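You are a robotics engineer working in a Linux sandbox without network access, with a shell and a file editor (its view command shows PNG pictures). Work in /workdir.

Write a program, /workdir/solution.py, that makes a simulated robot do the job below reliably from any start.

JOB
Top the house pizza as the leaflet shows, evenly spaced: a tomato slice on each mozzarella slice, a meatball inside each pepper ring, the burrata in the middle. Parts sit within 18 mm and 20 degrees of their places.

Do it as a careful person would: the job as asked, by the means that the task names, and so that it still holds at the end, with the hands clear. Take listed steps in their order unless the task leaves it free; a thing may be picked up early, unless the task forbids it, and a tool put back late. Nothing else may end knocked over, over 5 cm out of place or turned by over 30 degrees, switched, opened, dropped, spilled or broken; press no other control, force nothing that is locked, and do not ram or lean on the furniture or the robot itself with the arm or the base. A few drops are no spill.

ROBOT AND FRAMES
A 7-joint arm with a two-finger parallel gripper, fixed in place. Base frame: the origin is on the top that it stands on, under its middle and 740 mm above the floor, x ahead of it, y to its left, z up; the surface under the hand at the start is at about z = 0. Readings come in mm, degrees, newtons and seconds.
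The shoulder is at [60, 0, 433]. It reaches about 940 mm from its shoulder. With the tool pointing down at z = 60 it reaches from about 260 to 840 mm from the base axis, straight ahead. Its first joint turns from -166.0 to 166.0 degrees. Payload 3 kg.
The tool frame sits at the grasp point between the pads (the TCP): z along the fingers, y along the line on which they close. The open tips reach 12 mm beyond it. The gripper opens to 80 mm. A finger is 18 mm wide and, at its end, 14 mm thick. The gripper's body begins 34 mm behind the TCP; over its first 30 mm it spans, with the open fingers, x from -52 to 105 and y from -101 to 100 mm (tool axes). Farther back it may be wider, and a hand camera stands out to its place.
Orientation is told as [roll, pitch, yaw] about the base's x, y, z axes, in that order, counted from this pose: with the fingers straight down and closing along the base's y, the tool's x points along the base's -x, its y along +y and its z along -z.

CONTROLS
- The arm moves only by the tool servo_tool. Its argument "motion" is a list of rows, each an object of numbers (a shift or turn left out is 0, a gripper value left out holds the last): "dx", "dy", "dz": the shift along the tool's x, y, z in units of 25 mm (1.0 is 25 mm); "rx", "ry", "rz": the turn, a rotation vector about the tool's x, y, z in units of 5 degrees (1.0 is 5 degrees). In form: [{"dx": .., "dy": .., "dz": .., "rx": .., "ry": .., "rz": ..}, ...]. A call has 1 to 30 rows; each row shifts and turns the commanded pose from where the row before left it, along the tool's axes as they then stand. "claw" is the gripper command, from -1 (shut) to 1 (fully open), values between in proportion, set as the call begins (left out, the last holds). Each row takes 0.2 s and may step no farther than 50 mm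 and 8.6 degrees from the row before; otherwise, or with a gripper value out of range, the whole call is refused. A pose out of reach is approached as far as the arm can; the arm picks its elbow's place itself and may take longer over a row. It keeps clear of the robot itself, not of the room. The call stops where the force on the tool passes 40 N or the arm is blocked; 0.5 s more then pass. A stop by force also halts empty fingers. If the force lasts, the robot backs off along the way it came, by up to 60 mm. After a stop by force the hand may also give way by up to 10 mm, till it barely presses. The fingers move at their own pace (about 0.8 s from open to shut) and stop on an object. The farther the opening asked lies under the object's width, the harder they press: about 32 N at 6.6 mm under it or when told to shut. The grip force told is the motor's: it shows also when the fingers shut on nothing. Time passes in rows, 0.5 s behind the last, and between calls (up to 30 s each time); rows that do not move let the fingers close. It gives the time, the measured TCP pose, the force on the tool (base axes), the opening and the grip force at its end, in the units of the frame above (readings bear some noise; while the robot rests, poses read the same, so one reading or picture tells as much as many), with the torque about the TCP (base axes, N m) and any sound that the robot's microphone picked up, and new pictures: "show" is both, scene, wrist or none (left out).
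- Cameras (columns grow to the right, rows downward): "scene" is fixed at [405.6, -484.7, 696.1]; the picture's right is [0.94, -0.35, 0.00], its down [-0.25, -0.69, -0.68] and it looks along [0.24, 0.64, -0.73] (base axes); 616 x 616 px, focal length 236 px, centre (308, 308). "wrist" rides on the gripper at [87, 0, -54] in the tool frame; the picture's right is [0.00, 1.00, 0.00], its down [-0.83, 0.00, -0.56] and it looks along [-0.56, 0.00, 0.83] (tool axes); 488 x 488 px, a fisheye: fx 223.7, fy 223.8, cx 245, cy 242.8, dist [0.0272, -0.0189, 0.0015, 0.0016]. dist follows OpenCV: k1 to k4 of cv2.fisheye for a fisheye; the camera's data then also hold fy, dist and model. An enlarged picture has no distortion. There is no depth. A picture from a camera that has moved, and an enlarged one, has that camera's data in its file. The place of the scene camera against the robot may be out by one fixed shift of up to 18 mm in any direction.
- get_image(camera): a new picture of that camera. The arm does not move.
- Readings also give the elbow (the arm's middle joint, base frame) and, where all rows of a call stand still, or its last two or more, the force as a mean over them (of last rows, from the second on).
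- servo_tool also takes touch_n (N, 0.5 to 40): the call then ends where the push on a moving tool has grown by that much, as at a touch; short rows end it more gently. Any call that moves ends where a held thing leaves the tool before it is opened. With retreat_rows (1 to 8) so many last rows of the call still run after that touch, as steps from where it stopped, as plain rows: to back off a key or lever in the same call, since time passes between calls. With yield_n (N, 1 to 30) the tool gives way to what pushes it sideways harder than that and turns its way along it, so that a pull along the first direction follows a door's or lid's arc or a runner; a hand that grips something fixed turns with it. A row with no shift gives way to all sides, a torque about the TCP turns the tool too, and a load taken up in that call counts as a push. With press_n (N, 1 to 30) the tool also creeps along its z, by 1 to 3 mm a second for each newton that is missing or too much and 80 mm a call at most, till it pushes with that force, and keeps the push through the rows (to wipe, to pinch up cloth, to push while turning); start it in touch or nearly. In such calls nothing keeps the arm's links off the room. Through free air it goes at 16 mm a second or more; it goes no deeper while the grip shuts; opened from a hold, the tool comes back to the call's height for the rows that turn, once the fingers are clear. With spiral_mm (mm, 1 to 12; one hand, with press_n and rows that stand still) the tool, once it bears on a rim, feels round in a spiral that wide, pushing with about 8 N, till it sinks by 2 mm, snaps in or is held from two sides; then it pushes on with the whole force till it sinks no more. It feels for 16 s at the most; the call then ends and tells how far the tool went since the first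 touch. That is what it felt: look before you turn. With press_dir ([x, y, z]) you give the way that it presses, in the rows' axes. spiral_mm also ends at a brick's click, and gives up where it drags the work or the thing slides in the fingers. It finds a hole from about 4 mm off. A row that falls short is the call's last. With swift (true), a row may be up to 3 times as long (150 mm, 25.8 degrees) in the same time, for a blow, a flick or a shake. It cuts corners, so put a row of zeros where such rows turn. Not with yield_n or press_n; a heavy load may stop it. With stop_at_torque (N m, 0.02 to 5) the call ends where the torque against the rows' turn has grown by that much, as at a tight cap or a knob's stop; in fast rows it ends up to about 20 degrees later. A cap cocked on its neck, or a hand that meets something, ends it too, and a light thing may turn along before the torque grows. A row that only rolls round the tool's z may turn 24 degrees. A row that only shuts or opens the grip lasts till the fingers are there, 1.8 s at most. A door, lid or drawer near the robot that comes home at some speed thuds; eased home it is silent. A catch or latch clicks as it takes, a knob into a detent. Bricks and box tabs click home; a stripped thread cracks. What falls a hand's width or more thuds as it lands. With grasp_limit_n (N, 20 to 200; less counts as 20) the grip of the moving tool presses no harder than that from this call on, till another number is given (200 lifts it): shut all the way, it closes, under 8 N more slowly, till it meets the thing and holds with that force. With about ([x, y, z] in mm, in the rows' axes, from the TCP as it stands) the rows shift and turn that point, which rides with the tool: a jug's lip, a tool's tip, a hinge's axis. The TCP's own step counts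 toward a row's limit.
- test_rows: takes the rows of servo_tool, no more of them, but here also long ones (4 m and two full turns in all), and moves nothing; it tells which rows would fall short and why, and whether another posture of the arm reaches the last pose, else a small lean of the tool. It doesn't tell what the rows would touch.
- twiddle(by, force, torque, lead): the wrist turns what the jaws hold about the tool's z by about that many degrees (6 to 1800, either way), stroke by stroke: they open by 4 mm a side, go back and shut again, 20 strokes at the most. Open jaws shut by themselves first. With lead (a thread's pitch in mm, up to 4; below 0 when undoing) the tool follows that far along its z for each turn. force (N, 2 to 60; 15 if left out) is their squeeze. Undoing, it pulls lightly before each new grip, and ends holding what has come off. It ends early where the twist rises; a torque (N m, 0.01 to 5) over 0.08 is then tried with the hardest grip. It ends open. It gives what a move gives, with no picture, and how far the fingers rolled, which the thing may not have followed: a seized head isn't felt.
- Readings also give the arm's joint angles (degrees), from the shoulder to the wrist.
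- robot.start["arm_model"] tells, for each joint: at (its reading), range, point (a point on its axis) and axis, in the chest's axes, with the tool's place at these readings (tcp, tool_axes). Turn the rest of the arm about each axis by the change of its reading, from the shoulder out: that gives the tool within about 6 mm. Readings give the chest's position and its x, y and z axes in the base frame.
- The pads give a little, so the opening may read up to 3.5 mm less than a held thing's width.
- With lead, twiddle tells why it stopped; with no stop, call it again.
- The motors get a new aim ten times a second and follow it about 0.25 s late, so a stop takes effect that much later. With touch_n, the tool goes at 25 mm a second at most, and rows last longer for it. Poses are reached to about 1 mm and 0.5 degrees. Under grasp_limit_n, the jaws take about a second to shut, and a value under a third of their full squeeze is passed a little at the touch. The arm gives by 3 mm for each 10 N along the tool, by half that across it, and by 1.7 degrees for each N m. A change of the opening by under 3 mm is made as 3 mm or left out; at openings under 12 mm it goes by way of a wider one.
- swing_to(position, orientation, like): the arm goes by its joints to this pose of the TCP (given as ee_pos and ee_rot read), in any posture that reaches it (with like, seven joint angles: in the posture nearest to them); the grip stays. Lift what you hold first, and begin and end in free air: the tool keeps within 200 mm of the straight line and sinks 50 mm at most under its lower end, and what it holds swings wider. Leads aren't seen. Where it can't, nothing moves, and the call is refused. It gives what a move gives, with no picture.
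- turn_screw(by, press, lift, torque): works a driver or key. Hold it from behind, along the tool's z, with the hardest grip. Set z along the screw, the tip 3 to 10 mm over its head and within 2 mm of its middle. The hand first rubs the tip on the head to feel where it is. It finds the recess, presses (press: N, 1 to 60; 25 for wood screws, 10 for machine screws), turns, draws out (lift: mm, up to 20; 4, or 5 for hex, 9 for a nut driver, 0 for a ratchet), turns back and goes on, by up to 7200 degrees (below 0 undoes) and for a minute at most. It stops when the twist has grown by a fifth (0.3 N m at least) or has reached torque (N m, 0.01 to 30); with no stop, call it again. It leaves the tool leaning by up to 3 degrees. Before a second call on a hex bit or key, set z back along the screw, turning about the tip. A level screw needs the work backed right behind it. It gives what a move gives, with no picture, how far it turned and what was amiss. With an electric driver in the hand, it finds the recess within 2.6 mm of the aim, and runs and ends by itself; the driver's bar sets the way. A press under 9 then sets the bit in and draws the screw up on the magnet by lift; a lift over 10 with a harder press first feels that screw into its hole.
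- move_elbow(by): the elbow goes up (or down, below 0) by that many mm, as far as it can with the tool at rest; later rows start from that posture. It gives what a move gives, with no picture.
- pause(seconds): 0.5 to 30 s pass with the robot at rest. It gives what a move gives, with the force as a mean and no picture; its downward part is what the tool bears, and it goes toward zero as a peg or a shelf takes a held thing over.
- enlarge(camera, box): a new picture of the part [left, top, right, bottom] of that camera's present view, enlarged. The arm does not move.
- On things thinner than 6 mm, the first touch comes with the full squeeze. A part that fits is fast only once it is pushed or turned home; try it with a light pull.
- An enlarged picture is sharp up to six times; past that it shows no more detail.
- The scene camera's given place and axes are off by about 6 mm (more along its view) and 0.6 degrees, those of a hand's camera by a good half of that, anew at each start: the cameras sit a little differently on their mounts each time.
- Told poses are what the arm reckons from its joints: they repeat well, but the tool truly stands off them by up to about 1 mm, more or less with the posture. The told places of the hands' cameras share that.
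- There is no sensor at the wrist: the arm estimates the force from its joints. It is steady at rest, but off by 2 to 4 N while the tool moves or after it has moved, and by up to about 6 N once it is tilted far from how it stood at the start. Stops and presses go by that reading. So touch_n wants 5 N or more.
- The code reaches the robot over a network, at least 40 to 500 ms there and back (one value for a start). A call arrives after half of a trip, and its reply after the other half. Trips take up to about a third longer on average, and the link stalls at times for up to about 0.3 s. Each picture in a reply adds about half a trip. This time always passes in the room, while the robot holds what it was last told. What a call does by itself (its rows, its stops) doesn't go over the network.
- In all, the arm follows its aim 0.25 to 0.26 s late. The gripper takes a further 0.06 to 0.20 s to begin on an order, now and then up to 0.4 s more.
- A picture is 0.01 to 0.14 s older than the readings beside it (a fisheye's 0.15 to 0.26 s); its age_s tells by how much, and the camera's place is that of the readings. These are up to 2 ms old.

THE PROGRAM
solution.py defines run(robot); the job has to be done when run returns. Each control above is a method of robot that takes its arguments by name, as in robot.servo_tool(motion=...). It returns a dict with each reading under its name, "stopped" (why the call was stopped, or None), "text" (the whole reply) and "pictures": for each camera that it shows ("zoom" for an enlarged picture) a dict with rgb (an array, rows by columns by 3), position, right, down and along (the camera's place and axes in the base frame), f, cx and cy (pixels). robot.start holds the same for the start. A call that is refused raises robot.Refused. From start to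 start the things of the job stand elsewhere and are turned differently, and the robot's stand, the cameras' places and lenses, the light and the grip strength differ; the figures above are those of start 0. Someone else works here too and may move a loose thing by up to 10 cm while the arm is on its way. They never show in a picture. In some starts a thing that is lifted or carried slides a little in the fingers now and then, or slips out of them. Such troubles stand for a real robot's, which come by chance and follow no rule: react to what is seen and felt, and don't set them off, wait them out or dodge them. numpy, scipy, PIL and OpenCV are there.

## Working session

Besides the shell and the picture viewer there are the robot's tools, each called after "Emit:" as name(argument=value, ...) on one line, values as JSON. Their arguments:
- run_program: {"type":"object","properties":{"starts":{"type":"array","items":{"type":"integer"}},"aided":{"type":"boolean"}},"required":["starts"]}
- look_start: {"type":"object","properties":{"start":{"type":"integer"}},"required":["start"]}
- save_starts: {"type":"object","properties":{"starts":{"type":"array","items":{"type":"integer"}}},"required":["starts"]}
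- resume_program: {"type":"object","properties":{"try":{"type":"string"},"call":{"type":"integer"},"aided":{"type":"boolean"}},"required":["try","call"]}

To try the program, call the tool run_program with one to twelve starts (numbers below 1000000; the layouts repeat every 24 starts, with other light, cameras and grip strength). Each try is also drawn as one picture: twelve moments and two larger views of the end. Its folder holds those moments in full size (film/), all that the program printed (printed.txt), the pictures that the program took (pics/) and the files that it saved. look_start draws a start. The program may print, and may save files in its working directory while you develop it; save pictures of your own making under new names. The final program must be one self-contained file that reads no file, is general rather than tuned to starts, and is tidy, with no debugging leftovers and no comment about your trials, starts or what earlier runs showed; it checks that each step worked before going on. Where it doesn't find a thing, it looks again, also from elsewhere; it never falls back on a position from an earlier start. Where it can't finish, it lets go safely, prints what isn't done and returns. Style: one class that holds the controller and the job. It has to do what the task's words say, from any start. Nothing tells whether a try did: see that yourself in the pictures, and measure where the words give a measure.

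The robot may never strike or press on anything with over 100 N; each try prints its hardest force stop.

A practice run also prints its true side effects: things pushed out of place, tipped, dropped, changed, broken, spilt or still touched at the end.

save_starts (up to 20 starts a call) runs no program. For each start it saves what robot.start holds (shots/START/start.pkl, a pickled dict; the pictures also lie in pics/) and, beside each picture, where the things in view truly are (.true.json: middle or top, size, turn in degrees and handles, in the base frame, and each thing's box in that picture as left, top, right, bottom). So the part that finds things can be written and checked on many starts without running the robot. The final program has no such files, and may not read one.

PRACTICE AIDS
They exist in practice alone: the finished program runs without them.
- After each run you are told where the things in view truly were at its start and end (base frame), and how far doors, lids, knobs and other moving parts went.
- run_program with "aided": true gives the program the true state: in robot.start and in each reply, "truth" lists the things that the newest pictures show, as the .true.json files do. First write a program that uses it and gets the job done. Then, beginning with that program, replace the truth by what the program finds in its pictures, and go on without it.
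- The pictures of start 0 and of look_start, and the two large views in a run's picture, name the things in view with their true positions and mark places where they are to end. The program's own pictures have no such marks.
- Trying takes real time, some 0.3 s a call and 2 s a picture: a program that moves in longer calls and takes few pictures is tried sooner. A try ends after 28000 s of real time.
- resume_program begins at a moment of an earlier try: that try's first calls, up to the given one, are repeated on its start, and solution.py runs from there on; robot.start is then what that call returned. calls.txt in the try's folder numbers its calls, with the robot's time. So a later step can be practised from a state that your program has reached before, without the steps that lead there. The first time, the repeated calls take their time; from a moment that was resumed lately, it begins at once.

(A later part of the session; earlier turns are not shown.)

```bash
cd /workdir; ls; ls dev; wc -l dev/p_*.py; cat dev/p_head.py dev/p_motion.py
```

```text
__pycache__
dev
pics
runs
shots
solution.py
start0
bench.py
build.sh
cam.py
colours.py
data.py
fake.py
fk.sh
head.py
leaflet.png
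leaflet_plan.png
lg.sh
m.png
mont.py
p_head.py
p_job.py
p_log.py
p_motion.py
p_see.py
p_see_v1.py
p_stub.py
p_tail.py
rect.py
replay.py
sheet.py
sheet_scene0.png
sheet_scene1.png
sheet_wrist0.png
sheet_wrist1.png
show.py
sub.py
t1.py
t10.py
t11.py
t12.py
t13.py
t2.py
t3.py
t4.py
t5.py
t6.py
t7.py
t8.py
t9.py
tr.py
truths.py
   74 dev/p_head.py
  334 dev/p_job.py
   97 dev/p_log.py
  346 dev/p_motion.py
  505 dev/p_see.py
  152 dev/p_see_v1.py
   72 dev/p_stub.py
    4 dev/p_tail.py
 1584 total
"""Tops the house pizza in the leaflet's order: burrata, mozzarella, rings, tomatoes, meatballs.

Lengths are in mm and angles in degrees, in the robot's base frame. A pose is the array
(x, y, z, yaw, lean, cant): the tool points down, is turned by yaw, leans about its closing
axis so that the hand camera rises, and cants so that one finger is lower than the other.
"""
from collections import namedtuple
from types import SimpleNamespace

import cv2
import numpy as np
from scipy import ndimage, optimize
from scipy.spatial.transform import Rotation

# radius, height: the topping's size; tips: how high over its foot the fingertips take it;
# grip: the opening that holds it without harm; belly: a ball's widest height (0 for a slice).
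Kind = namedtuple("Kind", "radius height tips grip belly colour")
KINDS = {
    "burrata": Kind(25.0, 43.0, 11.0, 44.0, 15.0, "white"),
    "mozzarella": Kind(27.0, 12.0, 2.0, 49.0, 0, "white"),
    "ring": Kind(26.0, 13.0, 2.5, 46.0, 0, "yellow"),
    "tomato": Kind(22.0, 10.0, 1.8, 39.0, 0, "red"),
    "meatball": Kind(16.0, 27.0, 9.0, 26.5, 13.5, "brown"),
}

# The leaflet's steps: the topping, and its places' bearings from the plan's top (None: the middle).
STEPS = {"burrata": (None,), "mozzarella": (0, 120, 240), "ring": (60, 180, 300),
         "tomato": (0, 120, 240), "meatball": (60, 180, 300)}
BENEATH = {"tomato": "mozzarella", "meatball": "ring"}
PLAN_RADIUS, PLACE_TOLERANCE, STACK_TOLERANCE = 72.0, 9.0, 9.0

BOARD_HALF, BOARD_TOP = np.array([330.0, 155.0]), 12.0
PAN_RADIUS, SAUCE_RADIUS, SAUCE_TOP, CRUST_TOP = 137.0, 107.0, 23.0, 29.0
SHEET_WIDTH, SHEET_LENGTH, SHEET_SLOPE, STAND_LIP, STAND_DEPTH = 420.0, 297.0, 63.0, 8.0, 193.0
# The sauce in the leaflet's drawings, as ellipses: the middle from the sheet's top left, and the half axes.
SHEET_DRAWINGS = ((59, 109, 39, 30), (160, 120, 54, 44), (261, 110, 39, 30), (362, 110, 39, 30),
                  (59, 243, 39, 30), (160, 243, 39, 30), (261, 230, 39, 30), (363, 237, 39, 39))

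# The robot: its mounting plate, its arm in the plane of the elbow, and its hand.
PLATE_LOW, PLATE_HIGH = np.array([-220.0, -128.0, 60.0]), np.array([150.0, 222.0, 100.0])
SHOULDER = np.array([60.0, 0.0, 433.0])
UPPER_ARM, FOREARM, WRIST_BACK, WRIST_ASIDE, WRIST_BULGE = 326.6, 392.8, 207.0, 88.0, 82.0
WRIST_SPAN, YAW_SPAN, FOREARM_SKEW, MOST_BEND_BACK = (238.0, 712.0), (-104.0, 196.0), 12.1, 30.0
TIP, HALF_PAD, CAMERA = 12.0, 9.0, np.array([87.0, 0.0, -54.0])
TOOL_DOWN, UP = np.diag([-1.0, 1.0, -1.0]), np.array([0.0, 0.0, 1.0])
HOVER, SURVEY_HEIGHT = 85.0, 390.0
FINGER_ROW, CELL, SEARCH_MARGIN, SEED_RADIUS = 0.22, 2.5, 300.0, 11.3
MOUNT_DOUBT, HOLD_FORCE = np.array([4.0, 4.0, 4.0, 0.4, 0.4, 0.4]), 0.45
OTHER_VIEW = 14.0
MOST_MOVES, MOST_SETBACKS, MOST_SEARCHES = 90, 30, 3


class Setback(Exception):
    """A step did not work out, and the job looks again before it goes on."""


class PizzaTopper:
    """The controller and the job."""

    def __init__(self, robot):
        self.robot = robot
        self.reading = robot.start
        self.board = None
        self.pizza = None
        self.leaflet = None
        self.plan_top = 0.0
        self.things = []
        self.held = None
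        self.touched = False
        self.failed_poses = []
        self.failed_searches = 0
        self.colour_cast = np.zeros(3, np.float32)
        self.mount_error = np.zeros(6)
        self.shell = self.hand_shell()

    # ---------------------------------------------------------------- geometry

    @staticmethod
    def heading(angle):
        """The level unit vector of a bearing."""
        angle = np.radians(angle)
        return np.stack([np.cos(angle), np.sin(angle), np.zeros_like(angle)], -1)

    @staticmethod
    def wrap(angle, period=360.0):
        return (angle + period / 2) % period - period / 2

    @staticmethod
    def unit(vectors):
        return vectors / np.maximum(np.linalg.norm(vectors, axis=-1, keepdims=True), 1e-9)

    def angle(self, vectors, other):
        return np.degrees(np.arccos(np.clip(np.sum(self.unit(vectors) * self.unit(other), -1), -1, 1)))

    @staticmethod
    def apart(points, other):
        """The level distance between points."""
        return np.hypot(points[..., 0] - other[..., 0], points[..., 1] - other[..., 1])

    @staticmethod
    def bearing(points, origin=SHOULDER):
        return np.degrees(np.arctan2(points[..., 1] - origin[1], points[..., 0] - origin[0]))

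    @staticmethod
    def combinations(*choices):
        """One array for each list of choices, which together run through all combinations."""
        return [grid.ravel().astype(float) for grid in np.meshgrid(*choices, indexing="ij")]

    @staticmethod
    def axes(poses):
        """The tool's axes (as columns) at one pose or at many."""
        return Rotation.from_euler("ZYX", poses[..., -3:], degrees=True).as_matrix() @ TOOL_DOWN

    def tool_frame(self):
        turn = Rotation.from_euler("xyz", self.reading["ee_rot"], degrees=True)
        return np.array(self.reading["ee_pos"], float), turn.as_matrix() @ TOOL_DOWN

    def wrist_yaw(self, yaw, position):
        """The same yaw, counted within the last joint's range at that position."""
        middle = self.bearing(position) + np.mean(YAW_SPAN)
        return middle + self.wrap(yaw - middle)

    def pose(self):
        position, axes = self.tool_frame()
        yaw, lean, cant = Rotation.from_matrix(axes @ TOOL_DOWN).as_euler("ZYX", degrees=True)
        return np.r_[position, self.wrist_yaw(yaw, position), lean, cant]

    def poses_for(self, targets, in_tool, angles):
        """The poses with these angles that bring a point of the tool frame to the targets."""
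        positions = targets - self.axes(angles) @ in_tool
        return np.c_[positions, self.wrist_yaw(angles[:, 0], positions), angles[:, 1:]]

    @staticmethod
    def level_angles(up):
        """The lean and the cant at which a direction of the tool frame points straight up."""
        return np.degrees(np.arcsin(np.clip(up[..., 0], -1, 1))), np.degrees(np.arctan2(up[..., 1], -up[..., 2]))

    def backed_off(self, poses, distance):
        """The poses drawn back along the fingers."""
        drawn = poses.copy()
        drawn[..., :3] -= self.axes(poses)[..., 2] * distance
        return drawn

    @staticmethod
    def box_distance(*excesses):
        """The signed distance to a box, from how far each coordinate exceeds it."""
        outside = np.sqrt(sum(np.maximum(excess, 0) ** 2 for excess in excesses))
        return outside + np.minimum(np.max(excesses, axis=0), 0)

    def off_board(self, points):
        """How far points lie outside the board's outline (below 0 inside)."""
        offset = points - self.board.centre
        return self.box_distance(*(np.abs(offset @ self.heading(self.board.yaw + turn)) - half
                                   for turn, half in zip((0, 90), BOARD_HALF)))

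    def cylinder_distance(self, points, middle, radius, top):
        return self.box_distance(self.apart(points, middle) - radius, points[..., 2] - top)

    def plate_distance(self, points):
        """The distance to the robot's own plate and foot."""
        excess = np.moveaxis(np.maximum(PLATE_LOW - points, points - PLATE_HIGH), -1, 0)
        return np.minimum(self.box_distance(*excess), self.cylinder_distance(points, SHOULDER, 85, 500))

    def leaflet_distance(self, points):
        """The distance to the wedge that the sheet and its stand fill."""
        if self.leaflet is None:
            return np.full(points.shape[:-1], 1e3)
        along, back, up = np.moveaxis((points - self.leaflet.foot) @ self.leaflet.axes, -1, 0)
        run, rise, _ = self.heading(SHEET_SLOPE)
        side = np.max([up * run - back * rise, -back, up - SHEET_LENGTH * rise, back - STAND_DEPTH], axis=0)
        return self.box_distance(side, np.abs(along) - SHEET_WIDTH / 2)

    def outline(self, kind, up=UP):
        """Points on the surface of a topping, from its middle."""
        size = KINDS[kind]
        if size.belly:
            level, angle = self.combinations(np.sin(np.radians(range(-75, 76, 15))), range(0, 360, 15))
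            radius = size.radius * np.sqrt(1 - level ** 2)
            height = np.clip(size.belly + level * size.radius, 0, size.height) - size.height / 2
        else:
            height, angle = self.combinations((-size.height / 2, size.height / 2), range(0, 360, 10))
            radius = np.full(len(angle), size.radius)
        points = radius[:, None] * self.heading(angle) + height[:, None] * UP
        return Rotation.from_rotvec(np.cross(UP, up)).apply(points)

    def resting(self, kind, point):
        """The height of a topping's middle where it lies, and its own up direction."""
        size = KINDS[kind]
        if self.pizza is not None and self.apart(point, self.pizza) < PAN_RADIUS:
            floor = SAUCE_TOP
            for other in self.things:
                if kind == "tomato" and other.kind == "mozzarella" and self.apart(point, other.centre) < 25:
                    floor = SAUCE_TOP + KINDS[other.kind].height
            return floor + size.height / 2, UP
        outside = self.off_board(point)
        if outside < 0.3 * size.radius * bool(size.belly):
            return BOARD_TOP + size.height / 2, UP
        if size.belly:
            tilt = np.radians(np.clip(3.6 * (size.radius + 1.5 - outside), 0, 40))
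            height = size.height / 2 + 9 * tilt
        else:
            tilt = np.arctan2(BOARD_TOP, outside + size.radius - 4) * (outside < size.radius - 1.5)
            height = (size.radius - 1.5) * np.sin(tilt) + size.height / 2 * np.cos(tilt)
        downhill = self.unit(np.r_[self.off_board(point + np.eye(3)[:2]) - outside, 0])
        return height, UP * np.cos(tilt) + downhill * np.sin(tilt)

    # ---------------------------------------------------------------- clearance

    @staticmethod
    def box_points(xs, ys, zs, spacing):
        """Points on the faces of a box."""
        lines = [np.linspace(a, b, int(np.ceil((b - a) / spacing)) + 1) for a, b in (xs, ys, zs)]
        grid = np.stack(np.meshgrid(*lines, indexing="ij"), -1)
        outer = np.ones(grid.shape[:3], bool)
        outer[1:-1, 1:-1, 1:-1] = False
        return grid[outer]

    def hand_shell(self):
        """Points on the hand's body, rear block, camera and flange, in the tool frame."""
        body = self.box_points((-29, 29), (-102, 102), (-116, -35), 21)
        body[:, 0] *= np.interp(body[:, 2], (-116, -35), (1.0, 0.66))
        block = self.box_points((-52, -29), (-24, 24), (-84, -46), 24)
        camera = [(x, y, z) for y in (-14, 0, 14)
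                  for x, z in ((75, -63), (94, -51), (109, -72), (89, -85), (55, -80))]
        flange = self.box_points((-44, 44), (-90, 90), (-170, -116), 45)
        return np.vstack([body, block, camera, flange])

    def hand_points(self, opening):
        """Points on the shell and on the fingers at this opening."""
        finger = np.vstack([self.box_points((-HALF_PAD, HALF_PAD), (0, 14), (-6, TIP), 9),
                            self.box_points((-10, 10), (6, 26), (-34, -22), 20)])
        finger[:, 1] += opening / 2
        return np.vstack([self.shell, finger, finger * [1, -1, 1]])

    def arm_gap(self, poses):
        """How far the poses lie within the arm's range, with the forearm off the leaflet.

        The forearm bulges to its left at the wrist, and the elbow may swivel a little either way.
        """
        pointing = self.axes(poses)[..., 2]
        left = self.unit(np.cross(self.heading(self.bearing(poses)), pointing))
        outward = np.cross(pointing, left)
        cos, sin, _ = self.heading(np.array([0.0, -15.0, 15.0])).T[..., None, None]
        wrist = poses[:, :3] - WRIST_BACK * pointing - WRIST_ASIDE * (cos * outward + sin * left)
        span = np.linalg.norm(wrist[0] - SHOULDER, axis=-1, keepdims=True)
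        line = (wrist[0] - SHOULDER) / span
        along = (UPPER_ARM ** 2 - FOREARM ** 2 + span ** 2) / (2 * span)
        aside = np.sqrt(np.maximum(UPPER_ARM ** 2 - along ** 2, 0))
        elbow = SHOULDER + along * line + aside * (cos * self.unit(UP - line * line[:, 2:]) - sin * left)
        forearm = np.linspace(wrist, elbow, 6)
        bulge = forearm[:3] + WRIST_BULGE * (cos * left - sin * outward)
        roll = Rotation.from_rotvec(FOREARM_SKEW * self.heading(self.bearing(poses) + 90), degrees=True)
        roll_axis = roll.apply(wrist[0] - elbow[0])
        bend_back = np.where(np.sum(roll_axis * outward, -1) < 0, self.angle(roll_axis, pointing), 0)
        yaw = poses[:, 3] - self.bearing(poses)
        margin = np.min([span[:, 0] - WRIST_SPAN[0], WRIST_SPAN[1] - span[:, 0], MOST_BEND_BACK - bend_back,
                         yaw - YAW_SPAN[0], YAW_SPAN[1] - yaw], axis=0)
        return np.min([3 * margin, self.leaflet_distance(forearm).min((0, 1)) - 65,
                       self.leaflet_distance(bulge).min((0, 1)) - 52], axis=0)

    def ground_gap(self, points):
        """How far points stay off the table, the board and the pizza."""
        height = points[..., 2]
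        gaps = [height]
        if self.board is not None:
            gaps.append(self.box_distance(self.off_board(points) - 1, height - BOARD_TOP))
        if self.pizza is not None:
            radius = self.apart(points, self.pizza)
            gaps.append(self.box_distance(np.maximum(radius - PAN_RADIUS - 1, SAUCE_RADIUS - radius),
                                          height - CRUST_TOP))
            gaps.append(self.box_distance(radius - PAN_RADIUS, height - SAUCE_TOP))
        return np.min(gaps, axis=0)

    def obstacle_gap(self, points, ignore):
        """How far points stay off the plate, the leaflet and the toppings, beyond a margin."""
        gaps = np.minimum(self.plate_distance(points) - 8, self.leaflet_distance(points) - 10)
        low = points[..., 2] < 100
        near = points[low]
        for thing in self.things:
            if not any(thing is other for other in ignore):
                size = KINDS[thing.kind]
                top = thing.centre[2] + size.height / 2 + size.radius * np.hypot(*thing.up[:2])
                gaps[low] = np.minimum(gaps[low], self.cylinder_distance(near, thing.centre, size.radius, top) - 1)
        return gaps

    def clearance(self, poses, opening, ignore=(), load=np.empty((0, 3))):
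        """For each pose, the room that arm, hand and load have (below 0: not enough)."""
        hand = self.hand_points(opening)
        points = poses[:, None, :3] + np.vstack([hand, load]) @ self.axes(poses).transpose(0, 2, 1)
        ground = self.ground_gap(points)
        return np.min([self.obstacle_gap(points, ignore).min(1), self.arm_gap(poses),
                       20 * (ground[:, :len(hand)].min(1) - 1), 20 * (ground.min(1) + 2)], axis=0)

    def best_pose(self, poses, costs, opening, ignore=(), load=np.empty((0, 3)), approach=(0, 25, HOVER)):
        """The cost and the index of the cheapest pose with room to come and go; (inf, None) if none has."""
        for failed in self.failed_poses:
            costs = costs + 15 * np.all(np.abs(poses - failed) < (12, 12, 12, 25, 6, 6), axis=1)
        order = np.argsort(costs)
        order = order[np.isfinite(costs[order]) & (self.arm_gap(poses[order]) >= 0)]
        best = (np.inf, None)
        for first in range(0, len(order), 50):
            batch = order[first:first + 50]
            if costs[batch[0]] >= best[0]:
                break
            room = np.full(len(batch), np.inf)
            for distance in approach:
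                free = room >= 0
                if free.any():
                    drawn = self.backed_off(poses[batch[free]], distance)
                    room[free] = np.minimum(room[free], self.clearance(drawn, opening, ignore, load))
            totals = np.where(room >= 0, costs[batch] + 3 * np.maximum(7 - room, 0), np.inf)
            if totals.min() < best[0]:
                best = (totals.min(), batch[totals.argmin()])
        return best

    # ---------------------------------------------------------------- moving

    @staticmethod
    def subdivide(waypoints, shift, turn):
        """Poses along a path, at most that shift and that turn apart."""
        poses = [waypoints[0]]
        for start, end in zip(waypoints, waypoints[1:]):
            change = end - start
            count = max(np.linalg.norm(change[:3]) / shift, np.linalg.norm(change[3:]) / turn, 1)
            poses += list(np.linspace(start, end, int(np.ceil(count)) + 1)[1:])
        return np.array(poses)

    def rows_to(self, poses):
        """The servo rows that lead from the measured pose through these poses."""
        position, axes = self.tool_frame()
        rows = []
        for pose in poses:
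            target = self.axes(pose)
            shift = axes.T @ (pose[:3] - position) / 25
            turn = Rotation.from_matrix(axes.T @ target).as_rotvec(degrees=True) / 5
            rows.append(dict(zip(("dx", "dy", "dz", "rx", "ry", "rz"), map(float, [*shift, *turn]))))
            position, axes = pose[:3], target
        return rows

    def servo(self, rows, **options):
        self.reading = self.robot.servo_tool(motion=rows, **options)
        return self.reading["stopped"] or ""

    def wait(self, seconds):
        self.reading = self.robot.pause(seconds=seconds)

    def set_opening(self, opening):
        self.servo([{}], claw=float(np.clip(opening / 40 - 1, -1, 1)))

    def move(self, goal, step=40.0, touch=None):
        """Goes straight to the goal, and tells whether it got there without meeting anything."""
        options = {} if touch is None else {"touch_n": touch}
        for _ in range(8):
            poses = self.subdivide([self.pose(), goal], step, 7.0)[1:]
            stopped = self.servo(self.rows_to(poses[:30]), **options)
            if "left the tool" in stopped:
                self.check_hold()
            elif stopped or len(poses) <= 30:
                break
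        return np.linalg.norm(self.pose()[:3] - goal[:3]) < (2.5 if stopped else 5.0)

    def route(self, start, goal):
        """The waypoints of a clear path, as direct and as low as can be."""
        load = np.empty((0, 3)) if self.held is None else self.held.outline

        def room(poses):
            return self.clearance(poses, self.reading["width"], load=load).min()

        needed = np.clip(room(np.array([start, goal])) - 2, -30, 8)
        detours = [(0, [start, goal])]
        for lift in (0, 40, 100, 200, 300):
            for aside in (0, 70, 150, 250):
                for angle in range(0, 360 if aside else 1, 45):
                    for share in (0.5, 0.0, 1.0):
                        via = np.r_[(start + goal)[:3] / 2 + aside * self.heading(angle) + lift * UP,
                                    start[3:] + share * (goal[3:] - start[3:])]
                        detours.append((aside + 1.5 * lift + 30 * (share != 0.5) + 1, [start, via, goal]))
            raised = [np.r_[end[:2], max(end[2], min(start[2], goal[2]) + lift), end[3:]] for end in (start, goal)]
            detours.append((1.5 * lift + 20, [start, *raised, goal]))
        for _, path in sorted(detours, key=lambda detour: detour[0]):
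            if room(self.subdivide(path, 120, 60)) >= needed and room(self.subdivide(path, 15, 7)) >= needed:
                return path[1:]
        self.failed_poses.append(goal)
        raise Setback("there is no clear path")

    def travel(self, goal):
        """Goes to the goal by a clear path, in legs short enough to keep the arm's posture."""
        start = self.pose()
        for waypoint in self.subdivide([start] + self.route(start, goal), 300, 55)[1:]:
            arrived = self.move(waypoint, step=40.0 if self.held is None else 28.0)
            self.straighten_arm()
            if not arrived and not self.move(waypoint, step=10.0, touch=10):
                self.failed_poses.append(goal)
                raise Setback(f"the arm did not arrive ({self.reading['stopped']})")

    def straighten_arm(self):
        """Brings elbow and wrist back into the arm's upright plane, with the tool in place."""
        joints, pose = self.reading["joint angles"], self.pose()
        if max(abs(joints[2]), abs(joints[4]) - 0.8 * np.hypot(*pose[4:])) > 25:
            bearing = self.bearing(pose)
            upright = [bearing, joints[1], 0, joints[3], 0, joints[5], bearing - pose[3]]
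            try:
                self.reading = self.robot.swing_to(position=self.reading["ee_pos"], orientation=self.reading["ee_rot"],
                                                   like=list(map(float, upright)))
            except self.robot.Refused:
                self.reading = self.robot.move_elbow(by=200)

    def lower(self, goal):
        """Goes down along the fingers, ever more gently; gives how far short a touch stopped it."""
        self.touched = True
        self.unsettle(self.things, 1.5)
        if self.move(self.backed_off(goal, 50), 25.0) and self.move(self.backed_off(goal, 12), 4.0, touch=8):
            self.move(goal, 1.5, touch=7)
        return np.linalg.norm(self.pose()[:3] - goal[:3])

    def withdraw(self):
        """Draws the hand back along its fingers if it is among the toppings."""
        pose = self.pose()
        if pose[2] < HOVER:
            self.move(self.backed_off(pose, min(HOVER, HOVER + 25 - pose[2])), 12.0)
```

```bash
cd /workdir; cat dev/p_job.py dev/p_log.py dev/p_tail.py
```

```text
    # ---------------------------------------------------------------- looking about

    def look_at(self, point, radius=33.0, height=170.0, yaw=None, avoid=None):
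        """Looks at a spot from as nearly above as room and sight allow, but not from the direction to avoid."""
        yaws, leans, rise, aside, angle = self.combinations(
            range(0, 360, 20), (0, 20), (0, 70, 160, 250), (0, 0.15, 0.35, 0.55), range(0, 360, 60))
        eyes = point + (height + rise)[:, None] * (UP + aside[:, None] * self.heading(angle))
        poses = self.poses_for(eyes, CAMERA, np.c_[yaws, leans, 0 * yaws])
        sight = np.einsum("nij,ni->nj", self.axes(poses), point - eyes)
        ahead = np.degrees(np.arctan2(-sight[:, 0], sight[:, 2]))
        rim = point + radius * self.heading(np.arange(0, 360, 45))
        hidden = 1 - self.in_sight(eyes[:, None], rim).mean(1)
        costs = (60 * aside + 0.08 * rise + 0.4 * leans + 150 * hidden
                 + 0.08 * np.abs(poses[:, 3] - (self.pose()[3] if yaw is None else yaw)))
        costs[(ahead < -12) | (ahead > 34)] = np.inf
        if avoid is not None:
            costs += 100 * (self.angle(eyes - point, avoid) < OTHER_VIEW + 4)
        _, index = self.best_pose(poses, costs, 80, approach=(0, -15))
        if index is None:
            raise Setback("there is no place to look from")
        self.travel(poses[index])
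        self.look()

    def clear_doubts(self):
        """Looks from another direction at each topping on the pizza that a picture did not show."""
        for thing in list(self.things):
            if thing.missed is not None and self.knows(thing) and self.apart(thing.centre, self.pizza) < PAN_RADIUS:
                self.look_at(thing.centre, avoid=thing.missed)
                thing.missed = None

    def search(self, kind):
        """Looks for a missing topping among those of its colour, on the pizza and all around the board."""
        along, across = self.combinations((-390, -130, 130, 390), (-170, 170))
        spots = (self.board.centre + along[:, None] * self.heading(self.board.yaw)
                 + across[:, None] * self.heading(self.board.yaw + 90))
        alike = [thing.centre for thing in self.things
                 if KINDS[kind].colour == KINDS[thing.kind].colour == "white" and thing.closest > 300]
        shift = 45 * self.failed_searches * self.heading(120.0 * self.failed_searches)
        for spot in [*alike, self.pizza, *spots[np.argsort(self.apart(spots, self.pose()))]]:
            self.attempt(self.look_at, np.r_[spot[:2], SAUCE_TOP] + shift, 60.0, 240.0)
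            if self.surplus(kind) >= 0:
                return
        self.failed_searches += 1
        raise Setback(f"a {kind} is not to be found")

    def survey_pose(self, point, yaw):
        """A pose above everything, with the camera as nearly over the point as the arm allows."""
        position = point + CAMERA[0] * self.heading(yaw)
        bearing = self.bearing(position)
        position = SHOULDER + np.clip(self.apart(position, SHOULDER), 380, 680) * self.heading(bearing)
        yaw = np.clip(self.wrist_yaw(yaw, position), bearing + YAW_SPAN[0] + 10, bearing + YAW_SPAN[1] - 10)
        return np.r_[position[:2], SURVEY_HEIGHT, yaw, 0, 0]

    def survey(self):
        """Finds the board, the pizza, the leaflet and the toppings from high above."""
        pose = self.pose()
        self.move(np.r_[pose[:2], max(pose[2], SURVEY_HEIGHT), pose[3:]])
        try:
            self.find_board()
            yaws = self.board.yaw + 30 * self.failed_searches + np.arange(0, 360, 90)
            poses = sorted((self.survey_pose(self.board.centre + ahead * self.heading(yaw), yaw)
                            for yaw, ahead in zip(yaws, (120, -40, 120, -40))), key=lambda view: view[3])
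            if abs(poses[-1][3] - self.pose()[3]) < abs(poses[0][3] - self.pose()[3]):
                poses.reverse()
            pictures = []
            for pose in poses:
                self.travel(pose)
                pictures.append(self.take_picture())
            self.map_out(pictures)
        except Setback:
            self.leaflet = None
            self.failed_searches += 1
            raise

    # ---------------------------------------------------------------- the plan

    def plan_point(self, angle):
        return self.pizza if angle is None else self.pizza + PLAN_RADIUS * self.heading(self.plan_top + angle)

    def nearest(self, kind, point, within):
        near = [thing for thing in self.things if thing.kind == kind and self.apart(thing.centre, point) < within]
        return min(near, key=lambda thing: self.apart(thing.centre, point), default=None)

    def places(self, kind):
        """The leaflet's places for a topping, each with what lies beneath it and what fills it."""
        places = []
        for angle in STEPS[kind]:
            point = self.plan_point(angle)
            beneath = self.nearest(BENEATH.get(kind), point, PLACE_TOLERANCE)
            if beneath is None:
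                thing = None if kind in BENEATH else self.nearest(kind, point, PLACE_TOLERANCE)
            else:
                thing = self.nearest(kind, beneath.centre, STACK_TOLERANCE)
                if thing is not None and self.apart(thing.centre, point) > PLACE_TOLERANCE + 5:
                    thing = None
                point = beneath.centre
            places.append(SimpleNamespace(point=point, beneath=beneath, thing=thing))
        return places

    def open_places(self, kind):
        return [place for place in self.places(kind) if place.thing is None]

    def loose_things(self):
        placed = [place.thing for kind in STEPS for place in self.places(kind)]
        return [thing for thing in self.things if not any(thing is other for other in placed)]

    def spare_places(self, near):
        """Free spots on the board where a topping can be put down and taken again from above."""
        along, across = self.combinations(np.arange(-290, 291, 20), np.arange(-120, 121, 20))
        points = (self.board.centre + along[:, None] * self.heading(self.board.yaw)
                  + across[:, None] * self.heading(self.board.yaw + 90))
        room = np.min([self.apart(points, self.pizza) - PAN_RADIUS - 15, self.apart(points, SHOULDER) - 270,
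                       760 - self.apart(points, SHOULDER), self.plate_distance(points + 80 * UP) - 50,
                       self.leaflet_distance(points + 40 * UP) - 50]
                      + [self.apart(points, thing.centre) - KINDS[thing.kind].radius for thing in self.things], axis=0)
        order = np.argsort(self.apart(points, near) - 10 * np.minimum(room, 55))
        return [SimpleNamespace(point=points[index], beneath=None) for index in order[:40:3] if room[index] > 34]

    # ---------------------------------------------------------------- taking and putting

    def carried(self, thing, pose):
        """How a thing sits in the hand once it is gripped at this pose."""
        axes = self.axes(pose)
        offset = (thing.centre - pose[:3]) @ axes * [1, 0, 1]
        return SimpleNamespace(kind=thing.kind, offset=offset, up=thing.up @ axes, origin=thing.centre,
                               outline=offset + self.outline(thing.kind, thing.up) @ axes, aside=False)

    def plan_grasp(self, thing, like=None):
        """The cost, the pose and the opening of the best way to take a thing."""
        size = KINDS[thing.kind]
        yaws, leans, cants, shift, lift = self.combinations(
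            np.arange(0, 360, 7.5), (0, 8, -8, 15, -15, 21, -21, 25, 28, 32), (0, 7, -7, 13, -13) if size.belly else 0,
            (0, -3, 3) if size.belly else (0, -3, 3, -6, 6), (0, 1.5, 3, 5))
        angles = np.c_[yaws, leans, cants]
        axes = self.axes(angles)
        up = thing.up @ axes
        if size.belly:
            targets = thing.centre - axes[..., 2] * (TIP + size.tips - size.height / 2)
        else:
            reach = TIP * np.abs(up[:, 2]) + HALF_PAD * np.abs(up[:, 0])
            targets = thing.centre + thing.up * (reach + size.tips - size.height / 2)[:, None]
        targets = targets + shift[:, None] * self.heading(yaws) + lift[:, None] * UP
        poses = self.poses_for(targets, np.zeros(3), angles)
        level_lean, level_cant = self.level_angles(up)
        costs = (0.3 * np.abs(leans) + 0.7 * np.abs(level_lean) + 0.5 * np.maximum(-level_lean, 0)
                 + 0.5 * np.abs(cants) + 2 * np.abs(level_cant)
                 + 0.35 * shift ** 2 + 3 * lift + 0.02 * np.abs(poses[:, 3] - self.bearing(poses) - 30))
        if like is not None:
            costs += 0.2 * np.abs(poses[:, 3:] - like[3:]).sum(1)
        best = (np.inf, None, None)
        for gap, extra in ((7.0, 0), (4.5, 12)):
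            opening = 2 * (size.radius + gap)
            if best[0] > costs.min() + extra:
                cost, index = self.best_pose(poses, costs + extra, opening, ignore=self.stack(thing))
                if cost < best[0]:
                    best = (cost, poses[index], opening)
        return best

    def stack(self, thing):
        """A thing together with what it lies on."""
        return [thing] + [other for other in self.things if thing.kind == "tomato" and other.kind == "mozzarella"
                          and self.apart(thing.centre, other.centre) < 25]

    def plan_release(self, places, like=None):
        """The pose at which to let go of the held thing on one of the places; None if none has room."""
        held = self.held
        lean, cant = self.level_angles(held.up)
        yaws, tilt, uncant, shift = self.combinations(np.arange(0, 360, 6), (0, -5, 5, -10, 10), (0, cant / 2), (0, -3, 3))
        angles = np.c_[yaws, lean + tilt, cant - uncant]
        upward = self.axes(angles)[:, 2].T
        hang = -((held.outline - held.offset) @ upward).min(0)
        fingers = -(self.hand_points(self.release_opening()) @ upward).min(0)
        best = (np.inf, None)
        for place in places:
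            floor = top = SAUCE_TOP if self.apart(place.point, self.pizza) < PAN_RADIUS else BOARD_TOP
            if place.beneath is not None:
                top += KINDS[place.beneath.kind].height
                floor = floor if place.beneath.kind == "ring" else top
            targets = np.r_[place.point[:2], floor + 0.5] + hang[:, None] * UP + shift[:, None] * self.heading(yaws)
            poses = self.poses_for(targets, held.offset, angles)
            poses[:, 2] = np.maximum(poses[:, 2], top + 1.5 + fingers)
            costs = (1.2 * np.hypot(tilt, uncant) + 0.2 * np.hypot(*angles[:, 1:].T) + 3 * np.abs(shift)
                     + 0.03 * np.abs(poses[:, 3] - self.pose()[3]) + 0.01 * self.apart(place.point, held.origin))
            if like is not None:
                costs += 0.2 * np.abs(poses - like).sum(1)
            cost, index = self.best_pose(poses, costs, self.release_opening(), [place.beneath], held.outline)
            if cost < best[0]:
                best = (cost, poses[index])
        return best[1]

    def release_opening(self):
        return 2 * KINDS[self.held.kind].radius + 7

    def check_hold(self):
        """Feels whether the held thing is still there, squeezing a little more if the grip is weak."""
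        kind = self.held.kind
        if self.reading["grasp_force"] < HOLD_FORCE and self.reading["width"] > KINDS[kind].grip - 2:
            self.set_opening(self.reading["width"] - 3.1)
            self.wait(1.0)
        if self.reading["grasp_force"] < HOLD_FORCE:
            self.set_opening(self.release_opening())
            self.held = None
            raise Setback(f"the {kind} is not in the hand")

    def pick(self, thing):
        """Takes a thing, looking at it from above and once more just before the hand goes down."""
        _, grasp, _ = self.plan_grasp(thing)
        self.look_at(thing.centre, KINDS[thing.kind].radius + 6, yaw=None if grasp is None else grasp[3])
        for final in (False, True):
            if not any(thing is other for other in self.wanted()):
                raise Setback(f"the {thing.kind} is not as it seemed")
            _, grasp, opening = self.plan_grasp(thing, like=grasp)
            if grasp is None:
                raise Setback(f"there is no room to take the {thing.kind}")
            if abs(self.reading["width"] - opening) > 2:
                self.set_opening(opening)
            self.travel(self.backed_off(grasp, HOVER))
            if not final:
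                self.look()
        if self.lower(grasp) > 2.5:
            self.failed_poses.append(grasp)
            raise Setback(f"the fingers met something at the {thing.kind}")
        self.set_opening(KINDS[thing.kind].grip)
        self.wait(2.0)
        self.held = self.carried(thing, self.pose())
        self.forget(thing)
        self.check_hold()
        self.move(self.backed_off(grasp, 12), 4.0)
        self.move(self.backed_off(grasp, HOVER), 15.0)
        self.check_hold()

    def put(self):
        """Puts the held thing on one of its places, or on the board if it is not its turn or has no room there."""
        kind, release = self.held.kind, None
        for final in (False, True):
            in_turn = not self.held.aside and self.unfinished()[:1] == [kind]
            chosen = self.plan_release(self.open_places(kind), like=release) if in_turn else None
            release = self.plan_release(self.spare_places(self.held.origin), like=release) if chosen is None else chosen
            if release is None:
                raise Setback(f"there is no room to put the {kind} down")
            self.travel(self.backed_off(release, HOVER))
            self.check_hold()
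            if not final:
                self.look()
        if self.lower(release) > 9:
            self.failed_poses.append(release)
            raise Setback(f"the {kind} met something on its way down")
        thing = self.let_go()
        self.look_at(thing.centre, height=190.0)
        if len(thing.rays) == 1 and thing.missed is None:
            thing.missed = UP
        self.clear_doubts()

    def set_down(self):
        """Lowers the held thing where the hand is until it touches, and lets go."""
        pose = self.pose()
        pose[2] = -(self.held.outline @ self.axes(pose)[2]).min()
        self.move(pose, 2.0, touch=7)
        self.let_go()

    def let_go(self):
        """Opens the hand, draws it back and gives the thing as it should now lie."""
        position, axes = self.tool_frame()
        thing = self.new_thing(self.held.kind, position + axes @ self.held.offset, 6, 0)
        self.set_opening(self.release_opening())
        self.held = None
        self.things.append(thing)
        self.move(self.backed_off(self.pose(), 15), 4.0)
        self.withdraw()
        return thing

    # ---------------------------------------------------------------- the job

    def unfinished(self):
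        return [kind for kind in STEPS if self.leaflet is None or self.open_places(kind)]

    def wanted(self):
        """The toppings to take next: the topmost of those that lie amiss on the pizza, else the step's own."""
        loose = self.loose_things()
        strays = [thing for thing in loose if self.apart(thing.centre, self.pizza) < PAN_RADIUS]
        covered = [other for thing in strays for other in self.stack(thing)[1:]]
        return ([thing for thing in strays if not any(thing is other for other in covered)]
                or [thing for thing in loose if [thing.kind] == self.unfinished()[:1]])

    def advance(self):
        """Makes the next move of the job; gives False once nothing is left to do."""
        if self.leaflet is None:
            self.survey()
        elif self.held is not None:
            self.put()
        elif not self.unfinished():
            self.look_at(self.pizza + SAUCE_TOP * UP, SAUCE_RADIUS, height=260.0)
            self.clear_doubts()
            return bool(self.unfinished())
        elif self.wanted():
            thing = max(self.wanted(), key=lambda other: min(self.plan_grasp(other)[0], 100) - 50 * other.tries)
            thing.tries += 1
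            self.pick(thing)
        else:
            self.search(self.unfinished()[0])
        return True

    def attempt(self, step, *arguments):
        """Runs a step, and gives None if it met a setback."""
        try:
            return step(*arguments)
        except (Setback, self.robot.Refused) as setback:
            print(f"Setback: {setback}.")
            return None

    def run(self):
        setbacks = 0
        for _ in range(MOST_MOVES):
            more = self.attempt(self.advance)
            if more is None:
                setbacks += 1
                self.attempt(self.withdraw)
                if self.leaflet is not None:
                    self.attempt(self.look)
            if more is False or setbacks > MOST_SETBACKS or self.failed_searches >= MOST_SEARCHES:
                break
        self.finish()

    def finish(self):
        """Puts down whatever is still held, takes the hand clear and tells what is not done."""
        if self.held is not None:
            self.held.aside = True
            self.attempt(self.put)
        if self.held is not None:
            self.attempt(self.set_down)
        self.attempt(self.withdraw)
        left = self.unfinished()
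        print("Not done: " + ", ".join(left) if left else "The pizza is topped.")


import json, time, sys, functools
_LOG = open("log.txt", "w")
_META = open("meta.jsonl", "w")
def _fmt(v):
    if isinstance(v, np.ndarray): return str(np.round(v, 1).tolist()) if v.size < 9 else "arr"
    if isinstance(v, SimpleNamespace): return f"<{getattr(v,'kind','')} {_fmt(getattr(v,'centre',getattr(v,'point',None)))}>"
    if isinstance(v, (list, tuple)): return "(" + ", ".join(_fmt(x) for x in v[:4]) + ")"
    if isinstance(v, float): return f"{v:.1f}"
    if isinstance(v, dict): return "{}"
    return str(v)[:60]
def L(*a):
    print(*a, file=_LOG, flush=True)
_STACK = []
def _trace(name):
    f = getattr(PizzaTopper, name)
    @functools.wraps(f)
    def g(self, *a, **k):
        t = time.process_time(); _STACK.append(name)
        if name in ("pick", "put", "survey", "look_at", "search"): L(" " * len(_STACK) + f"> {name} {_fmt(a)} t={self.reading['time_s']}")
        try:
            r = f(self, *a, **k)
        except Exception as e:
            L(" " * len(_STACK) + f"! {name} {type(e).__name__} {e}"); raise
        finally:
            _STACK.pop()
        if name in ("plan_grasp", "plan_release", "route", "lower", "check_hold", "set_opening", "wait"):
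            R = self.reading
            L(" " * len(_STACK) + f"  {name} {_fmt(a)} -> {_fmt(r)} cpu={time.process_time()-t:.1f}" + (f" w={R['width']} g={R['grasp_force']} F={R['contact_force']}" if name in ("lower", "check_hold", "set_opening", "wait") else "") + (f" j={np.round(R['joint angles']).astype(int).tolist()}" if name == "lower" else ""))
        return r
    setattr(PizzaTopper, name, g)
for _n in ("pick", "put", "survey", "look_at", "plan_grasp", "plan_release", "route", "lower", "check_hold", "set_opening", "wait", "find_board", "look", "search", "clear_doubts"):
    _trace(_n)
_servo = PizzaTopper.servo
_COUNT = [0]
def _servo2(self, rows, **o):
    r = _servo(self, rows, **o); R = self.reading
    if r and "in row 1: the held" not in r or abs(R["joint angles"][2]) > 45: L("      stop:", r[:90], _fmt(self.pose()), R["joint angles"], R["contact_force"])
    if "heard" in R["text"] or "sound" in R["text"]: L("      SOUND:", [l for l in R["text"].split("\n") if "heard" in l or "sound" in l])
    if o.get("show"):
        h = self.held
        print(json.dumps(dict(n=_COUNT[0], tag="/".join(_STACK), t=R["time_s"], ee_pos=R["ee_pos"], ee_rot=R["ee_rot"], width=R["width"], force=R["grasp_force"], truth=R.get("truth"),
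              held=None if h is None else dict(kind=h.kind, offset=h.offset.tolist(), up=h.up.tolist()))), file=_META, flush=True)
        L("      picture", _COUNT[0], "/".join(_STACK), _fmt(self.pose()))
        _COUNT[0] += 1
    return r
PizzaTopper.servo = _servo2
_straighten = PizzaTopper.straighten_arm
def _straighten2(self):
    a = self.reading; _straighten(self); b = self.reading
    if a is not b: L("      straighten", np.round(a["joint angles"]).astype(int).tolist(), "->", np.round(b["joint angles"]).astype(int).tolist(), _fmt(self.pose()), b["stopped"], round(b["time_s"] - a["time_s"], 1), round(float(np.linalg.norm(np.subtract(a["ee_pos"], b["ee_pos"]))), 1))
PizzaTopper.straighten_arm = _straighten2
_NAME = {"mozzarella slice": "mozzarella", "vine tomato slice": "tomato", "yellow pepper ring": "ring", "beef meatball": "meatball", "burrata": "burrata"}
_absorb = PizzaTopper.absorb
def _absorb2(self, view):
    before = list(self.things); _absorb(self, view)
    if "look" not in _STACK: return
    T = [(_NAME[t["name"]], np.array(t["centre"], float), t.get("tilt")) for t in self.reading.get("truth") or [] if t["name"] in _NAME]
    def err(t):
        e = [(t.centre - c, tilt) for k, c, tilt in T if k == t.kind]
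        if not e: return None
        d, tilt = min(e, key=lambda v: np.linalg.norm(v[0])); return np.r_[d, tilt or 0]
    for t in before:
        if not self.knows(t): L("        FORGOT", _fmt(t), "err", _fmt(err(t)))
    for t in self.things:
        e = err(t)
        if not any(t is o for o in before): L("        NEW", _fmt(t), "err", _fmt(e))
        elif t.missed is not None: L("        MISSED", _fmt(t), "err", _fmt(e))
        elif e is not None and 5.5 < np.linalg.norm(e[:3]) < 25 and len(t.rays) > 1: L("        OFF", _fmt(t), "err", _fmt(e))
PizzaTopper.absorb = _absorb2
_map_out = PizzaTopper.map_out
def _map_out2(self, pictures):
    _map_out(self, pictures)
    L("  MAP board", _fmt(self.board.centre), round(self.board.yaw, 1), "pizza", _fmt(self.pizza), "leaflet", _fmt(self.leaflet.foot), _fmt(Rotation.from_matrix(self.leaflet.axes).as_euler("ZYX", degrees=True)), "top", round(self.plan_top), "mount", _fmt(self.mount_error), {k: int(self.surplus(k)) for k in STEPS if self.surplus(k)})
    L("  " + " ".join(_fmt(t) for t in self.things))
PizzaTopper.map_out = _map_out2
_finish = PizzaTopper.finish
def _finish2(self):
    _finish(self)
    T = self.reading.get("truth") or []
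    P = [np.array(t["centre"], float) for t in T if t["name"] == "sauced pizza"] or [self.pizza]
    out = []
    for kind, angles in STEPS.items():
        for a in angles:
            p = P[0] if a is None else P[0] + 72 * self.heading(round((self.plan_top + a) / 15) * 15)
            e = [(self.apart(np.array(t["centre"]), p), t.get("tilt"), t["centre"][2]) for t in T if _NAME.get(t["name"]) == kind]
            if e: d, tilt, z = min(e); out.append(f"{kind[:2]}{d:.0f}" + (f"/t{tilt}" if tilt else ""))
    builtins.print("END", " ".join(out), "t", self.reading["time_s"], "cpu", round(time.process_time()))
PizzaTopper.finish = _finish2
import builtins
_said = []
def print(*a, **k):
    if "file" not in k:
        L("PRINT", *a); _said.append(a)
        if _said.count(a) > 2: return
    builtins.print(*a, **k)


def run(robot):
    PizzaTopper(robot).run()
```

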